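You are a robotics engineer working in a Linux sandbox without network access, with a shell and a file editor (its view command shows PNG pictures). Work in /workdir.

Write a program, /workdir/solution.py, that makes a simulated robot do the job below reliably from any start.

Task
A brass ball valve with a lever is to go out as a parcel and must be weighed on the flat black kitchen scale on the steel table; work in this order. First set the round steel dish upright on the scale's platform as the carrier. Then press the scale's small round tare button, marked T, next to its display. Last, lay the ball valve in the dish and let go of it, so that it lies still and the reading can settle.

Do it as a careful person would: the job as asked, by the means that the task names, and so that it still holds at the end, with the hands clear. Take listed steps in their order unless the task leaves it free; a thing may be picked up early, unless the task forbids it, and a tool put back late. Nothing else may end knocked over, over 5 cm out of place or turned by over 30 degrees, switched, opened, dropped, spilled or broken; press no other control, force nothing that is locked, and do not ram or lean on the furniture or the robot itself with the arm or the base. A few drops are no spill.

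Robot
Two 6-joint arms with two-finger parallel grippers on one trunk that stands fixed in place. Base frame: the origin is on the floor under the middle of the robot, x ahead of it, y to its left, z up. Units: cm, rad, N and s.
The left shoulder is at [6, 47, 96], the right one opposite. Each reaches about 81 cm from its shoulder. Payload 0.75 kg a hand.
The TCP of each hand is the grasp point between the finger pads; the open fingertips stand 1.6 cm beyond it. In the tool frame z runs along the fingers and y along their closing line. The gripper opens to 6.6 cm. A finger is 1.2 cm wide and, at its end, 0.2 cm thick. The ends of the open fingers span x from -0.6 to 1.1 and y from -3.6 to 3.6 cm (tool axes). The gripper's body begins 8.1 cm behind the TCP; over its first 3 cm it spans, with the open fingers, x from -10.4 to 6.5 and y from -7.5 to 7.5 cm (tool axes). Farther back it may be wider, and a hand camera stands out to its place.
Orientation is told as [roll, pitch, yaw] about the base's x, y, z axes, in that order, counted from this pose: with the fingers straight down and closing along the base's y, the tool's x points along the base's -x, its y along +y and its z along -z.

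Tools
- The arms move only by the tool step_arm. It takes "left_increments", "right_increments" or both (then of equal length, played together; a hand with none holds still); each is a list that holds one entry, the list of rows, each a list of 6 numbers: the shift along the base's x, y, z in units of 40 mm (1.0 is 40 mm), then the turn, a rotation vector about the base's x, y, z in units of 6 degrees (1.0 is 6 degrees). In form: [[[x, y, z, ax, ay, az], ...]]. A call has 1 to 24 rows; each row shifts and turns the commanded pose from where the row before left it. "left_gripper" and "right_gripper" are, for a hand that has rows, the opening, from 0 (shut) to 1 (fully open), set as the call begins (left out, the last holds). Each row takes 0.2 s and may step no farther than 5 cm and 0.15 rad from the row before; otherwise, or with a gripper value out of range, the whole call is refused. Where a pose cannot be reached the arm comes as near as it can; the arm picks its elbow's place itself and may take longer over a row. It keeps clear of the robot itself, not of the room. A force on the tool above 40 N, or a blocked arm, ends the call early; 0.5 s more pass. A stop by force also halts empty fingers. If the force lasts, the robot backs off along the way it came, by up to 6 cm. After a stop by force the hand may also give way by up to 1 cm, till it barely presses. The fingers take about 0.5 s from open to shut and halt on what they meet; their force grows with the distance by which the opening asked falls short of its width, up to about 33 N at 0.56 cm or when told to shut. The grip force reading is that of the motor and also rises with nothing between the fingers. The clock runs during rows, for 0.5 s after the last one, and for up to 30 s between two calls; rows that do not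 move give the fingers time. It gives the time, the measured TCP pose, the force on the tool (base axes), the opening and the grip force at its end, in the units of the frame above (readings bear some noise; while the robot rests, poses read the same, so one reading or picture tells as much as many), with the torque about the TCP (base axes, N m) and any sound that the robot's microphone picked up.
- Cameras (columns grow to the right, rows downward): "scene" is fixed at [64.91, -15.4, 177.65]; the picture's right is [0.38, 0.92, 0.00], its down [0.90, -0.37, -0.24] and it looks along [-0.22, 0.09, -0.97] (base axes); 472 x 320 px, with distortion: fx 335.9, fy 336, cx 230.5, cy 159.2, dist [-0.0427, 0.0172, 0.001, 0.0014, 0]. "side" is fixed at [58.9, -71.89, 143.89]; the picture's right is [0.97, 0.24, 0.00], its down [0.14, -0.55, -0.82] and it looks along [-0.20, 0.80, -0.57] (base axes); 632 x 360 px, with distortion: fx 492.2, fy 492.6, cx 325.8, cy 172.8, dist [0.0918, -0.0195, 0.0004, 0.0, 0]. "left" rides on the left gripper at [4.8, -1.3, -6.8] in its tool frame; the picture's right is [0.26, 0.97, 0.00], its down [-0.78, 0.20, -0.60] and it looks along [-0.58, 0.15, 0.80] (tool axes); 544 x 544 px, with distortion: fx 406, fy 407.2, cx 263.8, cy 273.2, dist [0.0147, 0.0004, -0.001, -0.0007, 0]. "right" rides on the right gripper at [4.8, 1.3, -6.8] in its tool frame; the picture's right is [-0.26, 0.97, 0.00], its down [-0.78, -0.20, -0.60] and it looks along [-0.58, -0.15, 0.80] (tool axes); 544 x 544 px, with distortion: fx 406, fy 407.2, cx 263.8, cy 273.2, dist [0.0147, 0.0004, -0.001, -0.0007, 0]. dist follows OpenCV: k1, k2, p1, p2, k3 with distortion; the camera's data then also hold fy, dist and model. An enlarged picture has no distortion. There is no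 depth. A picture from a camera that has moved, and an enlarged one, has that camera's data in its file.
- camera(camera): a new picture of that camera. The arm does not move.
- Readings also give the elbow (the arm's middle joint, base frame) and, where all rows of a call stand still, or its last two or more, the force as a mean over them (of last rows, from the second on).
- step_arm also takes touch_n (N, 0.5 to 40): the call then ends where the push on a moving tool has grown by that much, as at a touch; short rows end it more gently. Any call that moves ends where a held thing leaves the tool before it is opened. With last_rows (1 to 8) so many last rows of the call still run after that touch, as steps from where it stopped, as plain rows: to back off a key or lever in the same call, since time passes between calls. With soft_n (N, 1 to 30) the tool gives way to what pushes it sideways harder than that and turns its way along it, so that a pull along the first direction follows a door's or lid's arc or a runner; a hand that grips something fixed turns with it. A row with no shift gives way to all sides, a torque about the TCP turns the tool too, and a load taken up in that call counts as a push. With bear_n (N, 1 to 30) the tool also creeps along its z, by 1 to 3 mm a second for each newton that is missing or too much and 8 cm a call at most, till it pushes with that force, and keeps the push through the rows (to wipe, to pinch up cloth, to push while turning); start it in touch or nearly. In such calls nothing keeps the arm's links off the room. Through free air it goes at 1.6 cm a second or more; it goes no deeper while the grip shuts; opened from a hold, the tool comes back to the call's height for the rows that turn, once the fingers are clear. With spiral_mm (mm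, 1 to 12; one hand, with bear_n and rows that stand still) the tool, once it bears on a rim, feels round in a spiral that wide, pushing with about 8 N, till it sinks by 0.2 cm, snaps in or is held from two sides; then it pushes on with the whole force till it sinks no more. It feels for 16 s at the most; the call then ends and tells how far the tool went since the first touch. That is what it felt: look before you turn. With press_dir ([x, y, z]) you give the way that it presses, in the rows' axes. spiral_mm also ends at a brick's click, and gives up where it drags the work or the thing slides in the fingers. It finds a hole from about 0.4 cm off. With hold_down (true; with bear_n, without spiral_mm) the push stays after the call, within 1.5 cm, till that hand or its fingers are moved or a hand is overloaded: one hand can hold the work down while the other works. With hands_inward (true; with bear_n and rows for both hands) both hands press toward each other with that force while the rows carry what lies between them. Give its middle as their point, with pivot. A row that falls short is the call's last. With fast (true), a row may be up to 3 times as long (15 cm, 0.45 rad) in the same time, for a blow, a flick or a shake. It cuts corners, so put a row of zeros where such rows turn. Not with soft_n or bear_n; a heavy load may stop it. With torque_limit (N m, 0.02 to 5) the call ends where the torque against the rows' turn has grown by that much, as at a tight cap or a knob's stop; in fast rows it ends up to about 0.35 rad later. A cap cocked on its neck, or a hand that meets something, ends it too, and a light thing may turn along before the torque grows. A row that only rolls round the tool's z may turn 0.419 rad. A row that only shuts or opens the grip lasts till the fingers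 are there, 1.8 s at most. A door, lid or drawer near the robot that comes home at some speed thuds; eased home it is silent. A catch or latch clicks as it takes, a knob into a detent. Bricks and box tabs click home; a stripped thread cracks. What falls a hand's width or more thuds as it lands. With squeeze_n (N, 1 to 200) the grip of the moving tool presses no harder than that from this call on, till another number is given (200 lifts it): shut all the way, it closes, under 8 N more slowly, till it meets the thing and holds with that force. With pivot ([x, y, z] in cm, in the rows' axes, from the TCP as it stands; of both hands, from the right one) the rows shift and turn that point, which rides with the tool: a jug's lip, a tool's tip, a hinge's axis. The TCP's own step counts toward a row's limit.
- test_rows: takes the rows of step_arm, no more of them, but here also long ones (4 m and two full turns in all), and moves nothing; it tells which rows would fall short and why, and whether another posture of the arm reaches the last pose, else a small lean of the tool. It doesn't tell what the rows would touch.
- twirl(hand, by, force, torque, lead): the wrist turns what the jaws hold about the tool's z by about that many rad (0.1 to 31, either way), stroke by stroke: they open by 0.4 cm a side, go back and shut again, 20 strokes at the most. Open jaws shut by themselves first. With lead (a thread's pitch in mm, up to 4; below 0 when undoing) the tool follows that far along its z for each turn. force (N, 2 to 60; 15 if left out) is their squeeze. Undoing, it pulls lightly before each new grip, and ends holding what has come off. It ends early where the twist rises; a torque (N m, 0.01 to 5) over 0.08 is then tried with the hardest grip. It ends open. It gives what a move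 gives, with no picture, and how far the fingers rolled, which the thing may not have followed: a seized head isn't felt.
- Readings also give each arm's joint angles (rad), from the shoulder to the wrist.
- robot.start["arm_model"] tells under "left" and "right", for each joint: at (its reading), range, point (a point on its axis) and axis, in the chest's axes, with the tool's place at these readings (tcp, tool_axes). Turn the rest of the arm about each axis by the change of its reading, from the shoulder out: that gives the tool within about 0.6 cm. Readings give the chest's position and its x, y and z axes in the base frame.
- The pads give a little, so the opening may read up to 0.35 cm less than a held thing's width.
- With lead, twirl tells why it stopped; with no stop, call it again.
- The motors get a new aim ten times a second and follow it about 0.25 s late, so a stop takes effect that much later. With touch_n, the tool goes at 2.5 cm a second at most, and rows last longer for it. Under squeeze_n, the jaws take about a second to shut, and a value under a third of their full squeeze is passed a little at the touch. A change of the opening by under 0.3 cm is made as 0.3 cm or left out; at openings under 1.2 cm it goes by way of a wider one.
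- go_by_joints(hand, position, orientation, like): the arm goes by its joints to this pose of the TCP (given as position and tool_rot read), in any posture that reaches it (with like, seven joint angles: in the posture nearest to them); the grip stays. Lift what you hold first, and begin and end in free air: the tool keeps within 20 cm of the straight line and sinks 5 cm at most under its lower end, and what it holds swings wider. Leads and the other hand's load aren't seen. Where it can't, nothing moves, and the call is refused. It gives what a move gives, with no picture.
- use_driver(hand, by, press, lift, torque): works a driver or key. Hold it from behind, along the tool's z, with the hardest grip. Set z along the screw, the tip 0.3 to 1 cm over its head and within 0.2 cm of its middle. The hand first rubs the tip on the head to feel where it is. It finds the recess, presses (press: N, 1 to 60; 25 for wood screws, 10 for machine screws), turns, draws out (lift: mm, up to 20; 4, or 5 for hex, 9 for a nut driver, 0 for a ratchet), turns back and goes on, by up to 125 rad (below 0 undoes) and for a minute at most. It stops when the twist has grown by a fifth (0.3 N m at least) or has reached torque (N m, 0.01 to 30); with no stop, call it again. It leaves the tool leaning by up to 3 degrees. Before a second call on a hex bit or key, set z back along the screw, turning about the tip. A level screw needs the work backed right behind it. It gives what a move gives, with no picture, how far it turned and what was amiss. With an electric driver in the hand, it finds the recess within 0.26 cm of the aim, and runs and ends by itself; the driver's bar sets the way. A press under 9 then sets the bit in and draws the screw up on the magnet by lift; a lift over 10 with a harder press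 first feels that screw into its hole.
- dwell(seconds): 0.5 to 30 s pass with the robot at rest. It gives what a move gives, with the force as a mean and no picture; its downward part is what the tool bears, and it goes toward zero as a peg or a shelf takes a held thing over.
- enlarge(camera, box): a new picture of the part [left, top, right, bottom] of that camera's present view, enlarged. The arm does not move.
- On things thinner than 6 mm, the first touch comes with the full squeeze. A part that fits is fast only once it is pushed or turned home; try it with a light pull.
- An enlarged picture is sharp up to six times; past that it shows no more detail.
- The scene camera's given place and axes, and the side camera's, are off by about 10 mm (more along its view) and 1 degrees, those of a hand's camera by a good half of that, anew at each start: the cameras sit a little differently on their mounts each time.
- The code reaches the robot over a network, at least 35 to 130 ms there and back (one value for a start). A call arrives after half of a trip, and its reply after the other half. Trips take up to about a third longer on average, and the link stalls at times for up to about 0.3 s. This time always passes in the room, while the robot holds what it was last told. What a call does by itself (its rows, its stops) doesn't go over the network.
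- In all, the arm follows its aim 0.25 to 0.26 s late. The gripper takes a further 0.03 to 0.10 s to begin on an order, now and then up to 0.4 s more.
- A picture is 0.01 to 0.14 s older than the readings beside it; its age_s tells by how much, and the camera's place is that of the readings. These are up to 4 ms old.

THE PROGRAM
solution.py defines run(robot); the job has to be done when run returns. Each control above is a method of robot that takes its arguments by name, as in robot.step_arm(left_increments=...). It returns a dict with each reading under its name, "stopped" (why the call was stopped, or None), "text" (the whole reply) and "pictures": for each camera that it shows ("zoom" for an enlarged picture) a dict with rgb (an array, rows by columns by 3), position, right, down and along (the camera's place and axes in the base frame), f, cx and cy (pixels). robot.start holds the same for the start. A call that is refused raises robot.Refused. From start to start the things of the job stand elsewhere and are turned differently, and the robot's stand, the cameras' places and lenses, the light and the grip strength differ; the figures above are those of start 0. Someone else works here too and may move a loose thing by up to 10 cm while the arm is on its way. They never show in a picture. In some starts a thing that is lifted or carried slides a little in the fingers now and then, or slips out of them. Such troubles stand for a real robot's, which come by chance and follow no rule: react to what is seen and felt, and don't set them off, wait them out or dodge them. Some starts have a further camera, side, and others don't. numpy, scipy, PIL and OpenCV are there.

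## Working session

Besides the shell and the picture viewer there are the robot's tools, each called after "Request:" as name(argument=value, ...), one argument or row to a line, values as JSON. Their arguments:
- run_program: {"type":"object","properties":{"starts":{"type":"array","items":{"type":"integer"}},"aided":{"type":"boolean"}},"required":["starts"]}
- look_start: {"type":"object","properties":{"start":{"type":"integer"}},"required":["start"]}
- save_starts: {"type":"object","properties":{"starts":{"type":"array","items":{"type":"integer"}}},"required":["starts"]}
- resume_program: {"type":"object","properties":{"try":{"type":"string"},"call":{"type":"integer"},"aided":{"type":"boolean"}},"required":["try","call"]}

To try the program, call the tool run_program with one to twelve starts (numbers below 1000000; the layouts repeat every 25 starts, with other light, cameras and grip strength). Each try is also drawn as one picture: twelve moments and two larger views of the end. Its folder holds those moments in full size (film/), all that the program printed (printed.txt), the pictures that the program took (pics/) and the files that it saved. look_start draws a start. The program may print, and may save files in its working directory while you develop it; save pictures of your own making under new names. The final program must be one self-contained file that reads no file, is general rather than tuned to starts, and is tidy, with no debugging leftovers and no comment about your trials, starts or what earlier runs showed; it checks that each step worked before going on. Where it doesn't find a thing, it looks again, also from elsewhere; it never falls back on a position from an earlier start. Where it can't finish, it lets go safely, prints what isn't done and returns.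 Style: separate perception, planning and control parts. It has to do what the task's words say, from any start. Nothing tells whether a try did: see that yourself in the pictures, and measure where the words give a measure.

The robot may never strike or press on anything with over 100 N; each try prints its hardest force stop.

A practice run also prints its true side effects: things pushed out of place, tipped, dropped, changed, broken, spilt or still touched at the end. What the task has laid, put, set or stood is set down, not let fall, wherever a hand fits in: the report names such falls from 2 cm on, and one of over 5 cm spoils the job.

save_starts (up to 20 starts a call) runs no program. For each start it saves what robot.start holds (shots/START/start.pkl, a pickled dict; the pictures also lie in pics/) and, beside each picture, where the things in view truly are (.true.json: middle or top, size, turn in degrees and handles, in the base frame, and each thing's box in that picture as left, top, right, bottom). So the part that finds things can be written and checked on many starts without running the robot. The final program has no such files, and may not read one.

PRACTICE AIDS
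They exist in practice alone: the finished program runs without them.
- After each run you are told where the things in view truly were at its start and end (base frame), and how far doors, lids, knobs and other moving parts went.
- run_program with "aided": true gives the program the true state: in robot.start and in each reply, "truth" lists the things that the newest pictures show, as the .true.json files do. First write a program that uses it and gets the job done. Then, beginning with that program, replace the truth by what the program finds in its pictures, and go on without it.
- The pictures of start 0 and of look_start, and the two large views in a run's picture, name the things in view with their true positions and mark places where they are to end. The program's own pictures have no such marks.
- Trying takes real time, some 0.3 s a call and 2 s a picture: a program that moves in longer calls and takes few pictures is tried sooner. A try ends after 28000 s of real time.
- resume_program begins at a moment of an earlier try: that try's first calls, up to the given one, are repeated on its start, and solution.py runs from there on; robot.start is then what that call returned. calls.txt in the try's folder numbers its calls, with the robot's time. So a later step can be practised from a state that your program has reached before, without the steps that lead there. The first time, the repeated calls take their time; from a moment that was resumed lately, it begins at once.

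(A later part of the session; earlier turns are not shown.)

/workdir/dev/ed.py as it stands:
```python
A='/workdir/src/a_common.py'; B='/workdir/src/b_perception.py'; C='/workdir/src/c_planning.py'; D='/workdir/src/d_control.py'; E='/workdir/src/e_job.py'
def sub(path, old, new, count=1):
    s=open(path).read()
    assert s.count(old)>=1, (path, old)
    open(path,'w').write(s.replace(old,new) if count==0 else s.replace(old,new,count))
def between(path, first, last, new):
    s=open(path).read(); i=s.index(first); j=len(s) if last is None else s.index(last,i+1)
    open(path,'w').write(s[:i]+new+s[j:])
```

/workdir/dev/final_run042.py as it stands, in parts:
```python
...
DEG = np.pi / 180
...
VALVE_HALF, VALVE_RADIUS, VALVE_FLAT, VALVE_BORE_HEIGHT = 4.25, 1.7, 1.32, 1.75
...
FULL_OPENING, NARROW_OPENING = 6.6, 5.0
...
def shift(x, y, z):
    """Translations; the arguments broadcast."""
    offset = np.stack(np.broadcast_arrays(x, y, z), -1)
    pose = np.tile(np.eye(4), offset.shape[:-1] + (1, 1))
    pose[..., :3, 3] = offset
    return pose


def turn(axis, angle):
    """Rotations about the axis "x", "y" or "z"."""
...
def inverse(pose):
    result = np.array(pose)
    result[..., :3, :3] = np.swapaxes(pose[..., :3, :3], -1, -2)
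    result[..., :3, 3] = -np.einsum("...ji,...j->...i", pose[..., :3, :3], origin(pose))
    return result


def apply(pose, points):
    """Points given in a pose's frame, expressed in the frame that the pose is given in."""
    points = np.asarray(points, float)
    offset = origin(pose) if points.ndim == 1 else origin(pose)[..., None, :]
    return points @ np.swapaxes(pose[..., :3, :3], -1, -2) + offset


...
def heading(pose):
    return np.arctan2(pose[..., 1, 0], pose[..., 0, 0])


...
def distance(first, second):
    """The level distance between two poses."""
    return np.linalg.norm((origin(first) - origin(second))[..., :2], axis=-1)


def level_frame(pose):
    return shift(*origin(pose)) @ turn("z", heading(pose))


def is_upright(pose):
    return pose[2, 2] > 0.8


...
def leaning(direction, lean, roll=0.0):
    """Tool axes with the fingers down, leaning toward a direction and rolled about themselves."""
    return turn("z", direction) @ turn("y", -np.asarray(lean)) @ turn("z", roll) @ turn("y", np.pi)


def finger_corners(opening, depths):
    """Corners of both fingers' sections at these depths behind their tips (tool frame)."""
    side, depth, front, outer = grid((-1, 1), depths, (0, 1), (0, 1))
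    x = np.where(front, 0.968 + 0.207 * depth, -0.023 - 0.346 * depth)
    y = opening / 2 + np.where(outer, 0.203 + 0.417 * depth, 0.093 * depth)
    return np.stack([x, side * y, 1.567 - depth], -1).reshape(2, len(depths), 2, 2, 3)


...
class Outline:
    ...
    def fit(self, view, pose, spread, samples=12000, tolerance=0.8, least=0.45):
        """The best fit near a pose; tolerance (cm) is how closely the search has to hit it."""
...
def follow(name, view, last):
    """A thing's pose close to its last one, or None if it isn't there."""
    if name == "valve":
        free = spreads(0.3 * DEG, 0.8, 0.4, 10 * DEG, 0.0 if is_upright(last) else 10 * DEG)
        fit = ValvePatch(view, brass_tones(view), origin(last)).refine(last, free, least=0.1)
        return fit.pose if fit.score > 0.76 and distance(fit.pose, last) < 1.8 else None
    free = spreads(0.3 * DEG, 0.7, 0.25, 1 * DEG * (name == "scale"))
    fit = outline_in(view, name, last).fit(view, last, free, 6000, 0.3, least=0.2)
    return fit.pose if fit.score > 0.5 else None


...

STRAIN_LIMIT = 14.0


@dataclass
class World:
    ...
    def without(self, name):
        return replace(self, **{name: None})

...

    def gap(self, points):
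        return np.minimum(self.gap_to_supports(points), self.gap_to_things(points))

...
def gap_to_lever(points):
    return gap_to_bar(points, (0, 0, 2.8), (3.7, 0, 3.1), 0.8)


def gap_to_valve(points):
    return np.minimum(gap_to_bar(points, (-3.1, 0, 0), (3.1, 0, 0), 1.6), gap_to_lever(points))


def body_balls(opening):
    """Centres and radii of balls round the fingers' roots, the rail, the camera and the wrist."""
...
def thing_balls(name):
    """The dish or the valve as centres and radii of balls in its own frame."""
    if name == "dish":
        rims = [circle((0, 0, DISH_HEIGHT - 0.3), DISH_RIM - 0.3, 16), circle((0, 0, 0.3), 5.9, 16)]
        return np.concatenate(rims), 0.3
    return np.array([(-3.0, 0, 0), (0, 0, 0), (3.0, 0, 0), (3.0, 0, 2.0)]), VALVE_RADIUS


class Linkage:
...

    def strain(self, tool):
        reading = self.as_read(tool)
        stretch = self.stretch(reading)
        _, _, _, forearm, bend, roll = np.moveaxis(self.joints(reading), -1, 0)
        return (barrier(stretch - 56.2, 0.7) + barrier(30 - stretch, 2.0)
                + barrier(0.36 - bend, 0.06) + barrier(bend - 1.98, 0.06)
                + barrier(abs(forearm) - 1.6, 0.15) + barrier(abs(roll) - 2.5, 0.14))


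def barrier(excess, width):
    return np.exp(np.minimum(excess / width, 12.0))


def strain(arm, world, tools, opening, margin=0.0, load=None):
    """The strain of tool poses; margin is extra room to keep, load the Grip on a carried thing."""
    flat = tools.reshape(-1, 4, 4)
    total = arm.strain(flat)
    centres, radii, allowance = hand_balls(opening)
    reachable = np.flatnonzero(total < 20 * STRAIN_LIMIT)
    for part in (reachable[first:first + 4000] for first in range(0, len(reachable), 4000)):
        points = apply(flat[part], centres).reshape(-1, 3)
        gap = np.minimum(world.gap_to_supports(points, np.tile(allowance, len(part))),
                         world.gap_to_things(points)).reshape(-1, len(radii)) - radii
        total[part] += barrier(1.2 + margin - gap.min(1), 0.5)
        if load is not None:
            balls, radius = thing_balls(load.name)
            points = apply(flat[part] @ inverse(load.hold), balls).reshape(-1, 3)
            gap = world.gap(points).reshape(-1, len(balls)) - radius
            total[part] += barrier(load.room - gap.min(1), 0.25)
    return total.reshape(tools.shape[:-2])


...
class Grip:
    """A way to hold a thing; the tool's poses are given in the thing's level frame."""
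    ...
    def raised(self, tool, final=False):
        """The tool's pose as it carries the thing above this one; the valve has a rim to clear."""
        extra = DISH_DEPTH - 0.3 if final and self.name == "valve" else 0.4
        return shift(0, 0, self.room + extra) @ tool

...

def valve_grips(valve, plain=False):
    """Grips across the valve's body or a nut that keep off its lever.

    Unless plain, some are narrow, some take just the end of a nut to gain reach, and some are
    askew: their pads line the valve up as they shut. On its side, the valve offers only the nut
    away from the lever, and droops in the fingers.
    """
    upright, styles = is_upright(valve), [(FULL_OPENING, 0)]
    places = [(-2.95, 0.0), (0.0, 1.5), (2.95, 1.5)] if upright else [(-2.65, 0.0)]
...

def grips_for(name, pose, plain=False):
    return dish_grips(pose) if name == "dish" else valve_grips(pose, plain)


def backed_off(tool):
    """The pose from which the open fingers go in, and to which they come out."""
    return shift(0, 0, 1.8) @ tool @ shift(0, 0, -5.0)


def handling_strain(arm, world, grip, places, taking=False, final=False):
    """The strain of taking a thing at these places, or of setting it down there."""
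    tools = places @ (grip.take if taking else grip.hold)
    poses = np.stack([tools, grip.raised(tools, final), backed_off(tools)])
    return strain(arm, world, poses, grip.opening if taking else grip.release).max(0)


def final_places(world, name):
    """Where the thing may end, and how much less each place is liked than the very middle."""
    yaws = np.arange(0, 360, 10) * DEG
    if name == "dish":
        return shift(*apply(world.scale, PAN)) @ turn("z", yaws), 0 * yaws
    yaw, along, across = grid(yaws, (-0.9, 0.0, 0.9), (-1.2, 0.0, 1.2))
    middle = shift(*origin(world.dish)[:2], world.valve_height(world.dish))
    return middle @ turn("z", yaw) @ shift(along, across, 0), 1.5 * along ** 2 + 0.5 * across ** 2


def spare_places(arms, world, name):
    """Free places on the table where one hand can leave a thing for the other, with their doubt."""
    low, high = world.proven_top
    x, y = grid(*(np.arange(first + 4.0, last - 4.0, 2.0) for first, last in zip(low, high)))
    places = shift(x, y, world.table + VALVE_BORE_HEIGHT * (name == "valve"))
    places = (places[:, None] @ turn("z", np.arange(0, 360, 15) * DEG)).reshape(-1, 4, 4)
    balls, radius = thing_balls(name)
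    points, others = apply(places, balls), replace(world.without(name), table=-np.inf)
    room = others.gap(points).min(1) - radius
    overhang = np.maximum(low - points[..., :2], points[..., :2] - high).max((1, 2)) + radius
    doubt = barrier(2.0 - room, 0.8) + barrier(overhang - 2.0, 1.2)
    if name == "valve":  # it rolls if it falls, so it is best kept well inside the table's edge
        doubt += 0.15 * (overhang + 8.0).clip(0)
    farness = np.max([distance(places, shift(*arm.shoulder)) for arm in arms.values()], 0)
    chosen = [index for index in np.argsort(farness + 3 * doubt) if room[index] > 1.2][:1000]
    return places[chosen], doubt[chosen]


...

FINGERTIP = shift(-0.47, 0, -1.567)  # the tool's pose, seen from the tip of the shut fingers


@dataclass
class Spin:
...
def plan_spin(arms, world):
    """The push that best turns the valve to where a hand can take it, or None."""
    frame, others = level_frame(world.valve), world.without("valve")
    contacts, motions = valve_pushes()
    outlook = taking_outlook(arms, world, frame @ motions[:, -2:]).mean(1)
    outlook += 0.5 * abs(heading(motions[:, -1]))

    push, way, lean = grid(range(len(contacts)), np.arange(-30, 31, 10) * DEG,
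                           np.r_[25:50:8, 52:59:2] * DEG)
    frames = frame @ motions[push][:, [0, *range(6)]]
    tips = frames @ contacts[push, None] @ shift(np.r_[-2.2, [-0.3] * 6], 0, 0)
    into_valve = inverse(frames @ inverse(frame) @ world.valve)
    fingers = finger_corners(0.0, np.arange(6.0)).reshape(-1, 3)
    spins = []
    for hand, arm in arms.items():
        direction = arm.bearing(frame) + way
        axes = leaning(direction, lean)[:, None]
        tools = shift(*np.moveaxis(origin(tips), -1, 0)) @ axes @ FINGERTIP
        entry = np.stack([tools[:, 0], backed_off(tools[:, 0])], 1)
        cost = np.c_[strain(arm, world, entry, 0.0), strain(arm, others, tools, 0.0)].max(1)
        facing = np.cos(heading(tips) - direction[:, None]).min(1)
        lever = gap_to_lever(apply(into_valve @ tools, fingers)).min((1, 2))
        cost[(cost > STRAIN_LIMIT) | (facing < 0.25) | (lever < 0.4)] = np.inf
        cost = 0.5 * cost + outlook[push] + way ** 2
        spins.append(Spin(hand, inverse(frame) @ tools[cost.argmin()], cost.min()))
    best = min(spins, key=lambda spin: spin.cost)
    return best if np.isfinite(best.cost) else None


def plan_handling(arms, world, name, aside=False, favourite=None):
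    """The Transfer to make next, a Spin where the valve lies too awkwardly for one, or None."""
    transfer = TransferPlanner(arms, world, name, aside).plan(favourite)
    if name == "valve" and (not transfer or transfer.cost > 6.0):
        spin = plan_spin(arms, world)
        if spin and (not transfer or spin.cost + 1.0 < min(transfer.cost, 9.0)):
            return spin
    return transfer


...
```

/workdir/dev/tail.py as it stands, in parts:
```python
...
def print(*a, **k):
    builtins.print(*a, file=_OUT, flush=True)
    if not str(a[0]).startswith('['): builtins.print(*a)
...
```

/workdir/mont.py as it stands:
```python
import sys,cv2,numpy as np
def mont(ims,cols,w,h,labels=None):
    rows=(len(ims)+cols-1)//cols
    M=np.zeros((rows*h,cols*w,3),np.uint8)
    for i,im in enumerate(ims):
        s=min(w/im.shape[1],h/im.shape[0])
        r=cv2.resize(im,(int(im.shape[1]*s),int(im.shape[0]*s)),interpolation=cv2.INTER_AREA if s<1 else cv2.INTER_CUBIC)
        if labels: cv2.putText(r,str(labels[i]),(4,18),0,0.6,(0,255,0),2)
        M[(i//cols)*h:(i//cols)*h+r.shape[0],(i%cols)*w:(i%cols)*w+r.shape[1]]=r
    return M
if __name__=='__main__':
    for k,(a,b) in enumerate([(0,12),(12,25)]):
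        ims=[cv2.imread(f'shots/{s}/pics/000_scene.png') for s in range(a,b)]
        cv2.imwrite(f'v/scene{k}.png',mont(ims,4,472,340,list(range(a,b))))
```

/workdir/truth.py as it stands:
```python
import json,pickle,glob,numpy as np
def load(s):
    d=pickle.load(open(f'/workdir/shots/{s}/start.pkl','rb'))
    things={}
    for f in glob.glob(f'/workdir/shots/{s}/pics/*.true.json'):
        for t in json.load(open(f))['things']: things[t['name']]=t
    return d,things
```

```bash
cd /workdir; python - <<'E'
exec(open('dev/ed.py').read())
sub(C,'''STRAIN_LIMIT = 14.0
''','''STRAIN_LIMIT = 14.0
FINGERTIP = shift(-0.47, 0, -1.567)  # the tool's pose, seen from the middle of the fingers' tips
''')
sub(C,'''FINGERTIP = shift(-0.47, 0, -1.567)  # the tool's pose, seen from the tip of the shut fingers


''','')
sub(C,'''    def gap(self, points):
''','''    def room_for(self, name, poses):
        """The gap between the dish or the valve, at these poses, and the other things."""
        balls, radius = thing_balls(name)
        return replace(self.without(name), table=-np.inf).gap(apply(poses, balls)).min(-1) - radius

    def gap(self, points):
''')
sub(C,'''    def strain(self, tool):
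        reading''','''    def strain(self, tool, daring=False):
        """With daring, the arm may straighten nearly all the way."""
        reading''')
sub(C,'''barrier(stretch - 56.2, 0.7) +''','''barrier(stretch - 56.2, 1.3 if daring else 0.7) +''')
sub(C,'''def strain(arm, world, tools, opening, margin=0.0, load=None):''','''def strain(arm, world, tools, opening, margin=0.0, load=None, daring=False):''')
sub(C,'''    total = arm.strain(flat)
''','''    total = arm.strain(flat, daring)
''')
between(C,'def valve_grips(','def grips_for(','''def crossing(place, way, lean, askew):
    """The tool with its pads across the valve at a place along it."""
    return shift(place, 0, 0) @ leaning(way + askew, lean) @ shift(-0.25, 0, -0.6)


def pinching(overlap, way, lean, askew):
    """The tool with its tips just past both corners of the valve's end, and clear of its flanks."""
    corner = VALVE_FLAT * abs(np.sin(askew))
    tips = shift(corner + overlap, -np.tan(askew) * (corner + overlap / 2), -0.35)
    return (turn("z", way) @ shift(0.15 - VALVE_HALF, 0, 0) @ turn("z", askew) @ tips
            @ leaning(0.0, lean) @ FINGERTIP)


def valve_holds(upright, plain):
    """Ways to hold the valve: a function from askew to the tool, askew, opening, width and doubt.

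    Unless plain, some are narrow, some are askew, so that the pads line the valve up as they shut,
    and some pinch just its end to gain reach. On its side, it offers only the leverless end.
    """
    places = [(-2.95, 0.0), (0.0, 1.5), (2.95, 1.5)] if upright else [(-2.65, 0.0)]
    styles = [(0, FULL_OPENING), (0, NARROW_OPENING)]
    styles += [(askew, FULL_OPENING) for askew in (-10, 10, -20, 20, -30, 30, -40, 40)]
    for (place, doubt), way, lean in itertools.product(places, (0, np.pi), range(0, 57, 7)):
        tool = functools.partial(crossing, place, way, lean * DEG)
        for askew, opening in styles[:1 if plain else 8 if place else 6]:
            yield (tool, askew * DEG, opening, 2 * (VALVE_FLAT if place else VALVE_RADIUS),
                   doubt + (lean * DEG) ** 2 + (askew / 13) ** 2)
    ends = [] if plain else [0, np.pi] if upright else [0]
    for overlap, way, lean in itertools.product((1.4, 0.9), ends, (42, 49, 56, 60)):
        tool = functools.partial(pinching, overlap, way, lean * DEG)
        for askew, opening in styles:
            yield (tool, askew * DEG, opening, 2 * VALVE_FLAT,
                   3.0 / overlap ** 2 + (lean * DEG) ** 2 + (askew / 22) ** 2)


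def valve_grips(valve, plain=False):
    """Those ways to hold the valve that keep off its lever. On its side, it droops when carried."""
    upright, into_valve, grips = is_upright(valve), inverse(valve) @ level_frame(valve), []
    for tool, askew, opening, width, doubt in valve_holds(upright, plain):
        take, hold = tool(askew), tool(0.0)
        tools = into_valve @ np.stack([take, hold])
        fingers = finger_corners(width + 0.2, np.arange(6.0)).reshape(-1, 3)
        centres, radii = body_balls(width)
        if (gap_to_lever(apply(tools, fingers)).min() > 0.3
                and (gap_to_valve(apply(tools, centres)) - radii).min() > 1.6):
            grips.append(Grip("valve", take, take, hold, opening, (2.1, 3.8),
                              2.1 if upright else 4.6, doubt + 0.5 * (FULL_OPENING - opening)))
    return grips


''')
between(C,'def handling_strain(','def final_places(','''def crowding(world, before, after):
    """The cost of the valve's coming up against other things as it swings on the table."""
    needed = np.minimum(world.room_for("valve", before), 0.6)
    return 8.0 * (needed - world.room_for("valve", after)).clip(0)


def handling_strain(arm, world, grip, places, taking=False, final=False):
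    """The strain of taking a thing at these places, or of setting it down there."""
    tools = places @ (grip.take if taking else grip.hold)
    poses = np.stack([tools, grip.raised(tools, final), backed_off(tools)])
    if not taking:
        return strain(arm, world, poses, grip.release).max(0)
    if grip.name == "dish":
        return strain(arm, world, poses, grip.opening).max(0)
    return (strain(arm, world, poses, grip.opening, daring=True).max(0)
            + crowding(world, places, tools @ inverse(grip.hold)))


''')
sub(C,'''    points, others = apply(places, balls), replace(world.without(name), table=-np.inf)
    room = others.gap(points).min(1) - radius
''','''    points, room = apply(places, balls), world.room_for(name, places)
''')
sub(C,'''    outlook += 0.5 * abs(heading(motions[:, -1]))
''','''    outlook += 0.5 * abs(heading(motions[:, -1])) + crowding(world, frame, frame @ motions).max(1)
''')
sub(C,'''        cost = np.c_[strain(arm, world, entry, 0.0), strain(arm, others, tools, 0.0)].max(1)
''','''        cost = np.c_[strain(arm, world, entry, 0.0, daring=True),
                     strain(arm, others, tools, 0.0, daring=True)].max(1)
''')
sub(C,'''spin.cost + 1.0 < min(transfer.cost, 9.0)''','''spin.cost + 2.5 < min(transfer.cost, 12.0)''')
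sub(B,'''distance(fit.pose, last) < 1.8 else''','''distance(fit.pose, last) < 3.0 else''')
E
awk 'length>100{print FILENAME": "FNR}' src/*.py
python - <<'E'
exec(open('/workdir/dev/lib.py').read())
v=shift(0,0,0); t=time.time(); g=valve_grips(v); print(len(g),len(list(valve_holds(True,False))),len(valve_grips(v,True)),time.time()-t)
from collections import Counter
print(Counter((round(x.hold[0,3],1),round(np.arccos(-x.hold[2,2])/DEG)) for x in g if abs(x.hold[0,3])>3.35))
g=valve_grips(turn('x',105*DEG)); print(len(g),Counter((round(x.hold[0,3],1),round(np.arccos(-x.hold[2,2])/DEG)) for x in g if abs(x.hold[0,3])>3.35))
E
python dev/t_plan.py 3 7 13 15 18 21 23 24 | grep -v " dish "
```

```text
318 556 27 0.24653053283691406
Counter({(np.float64(-3.4), 42): 10, (np.float64(-3.6), 49): 10, (np.float64(-3.7), 56): 10, (np.float64(-3.8), 60): 10, (np.float64(-3.9), 42): 10, (np.float64(-4.1), 49): 10, (np.float64(-4.2), 56): 10, (np.float64(-4.3), 60): 10, (np.float64(4.3), 60): 10, (np.float64(3.6), 49): 8, (np.float64(3.7), 56): 8, (np.float64(3.8), 60): 8, (np.float64(3.9), 42): 8, (np.float64(4.1), 49): 8, (np.float64(4.2), 56): 8, (np.float64(3.4), 42): 6})
200 Counter({(np.float64(-3.4), 42): 10, (np.float64(-3.6), 49): 10, (np.float64(-3.7), 56): 10, (np.float64(-3.8), 60): 10, (np.float64(-3.9), 42): 10, (np.float64(-4.1), 49): 10, (np.float64(-4.2), 56): 10, (np.float64(-4.3), 60): 10})
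doubt 1.3    valve right at [-3.23  0.05  0.58] lean 49 askew -10 open 6.6 -> [43.9  -7.2  86.75] yaw -30 final False cost 5.3 1.9s
doubt 0.4    valve left at [-3.09  0.    0.63] lean 35 askew 0 open 6.6 -> [59.65  7.69 89.8 ] yaw -20 final True cost 0.7 1.2s
   valve SPIN right from [-4.55 -0.   -0.2 ] to [ 2.03  4.21 -0.2 ] lean 58 cost 5.7 2.8s
      contact [-4.25  0.   -0.2 ] arc -85 drift [-1.13  2.17]
doubt 2.3    valve right at [-3.57  0.    1.03] lean 49 askew 0 open 6.6 -> [54.38  9.59 89.8 ] yaw 50 final True cost 3.4 1.8s
   valve SPIN right from [-4.55 -0.   -0.2 ] to [-0.95  3.95 -0.2 ] lean 52 cost 6.6 2.9s
      contact [-4.25  0.   -0.2 ] arc -55 drift [-0.01  1.67]
doubt 0.7    valve right at [-3.24  0.    0.58] lean 49 askew 0 open 6.6 -> [44.7  -7.9  86.75] yaw -30 final False cost 5.2 1.5s
doubt 0.4    valve left at [-3.09  0.    0.63] lean 35 askew 0 open 6.6 -> [60.75  7.69 89.8 ] yaw -20 final True cost 0.9 1.5s
   valve SPIN right from [-4.55 -0.   -0.2 ] to [-3.4   2.22 -0.2 ] lean 52 cost 5.9 4.7s
      contact [-4.25  0.   -0.2 ] arc -25 drift [0.34 0.71]
doubt 0.7    valve right at [-3.24  0.    0.58] lean 49 askew 0 open 6.6 -> [45.5   1.5  86.75] yaw 0 final False cost 4.9 2.4s
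doubt 1.7    valve left at [-0.06  0.    0.65] lean 28 askew 0 open 6.6 -> [53.8 16.  89.8] yaw 10 final True cost 2.4 1.7s
doubt 4.1    valve right at [2.68 0.09 1.03] lean 49 askew 30 open 6.6 -> [42.4   7.8  86.75] yaw -90 final False cost 5.0 2.6s
doubt 0.0    valve left at [-2.7  0.   0.6] lean 0 askew 0 open 6.6 -> [53.8 28.6 89.8] yaw -60 final True cost 0.3 1.7s
doubt 3.1    valve right at [-3.04 -0.06  1.03] lean 49 askew 20 open 6.6 -> [54.49  7.98 89.8 ] yaw 40 final True cost 4.5 2.2s
doubt 2.7    valve right at [ 3.49 -0.06  0.92] lean 56 askew -10 open 6.6 -> [45.    2.   86.75] yaw -75 final False cost 9.3 5.2s
doubt 0.1    valve left at [-2.85  0.    0.64] lean 14 askew 0 open 6.6 -> [59.2 18.  89.8] yaw -40 final True cost 0.4 1.2s
   valve SPIN right from [-4.55  0.   -0.2 ] to [-2.29 -3.24 -0.2 ] lean 41 cost 1.8 3.2s
      contact [-4.25  0.   -0.2 ] arc 40 drift [ 0.48 -1.14]
doubt 0.5    valve right at [-3.17  0.    0.61] lean 42 askew 0 open 6.6 -> [54.58  2.95 89.8 ] yaw 30 final True cost 0.9 1.4s
```

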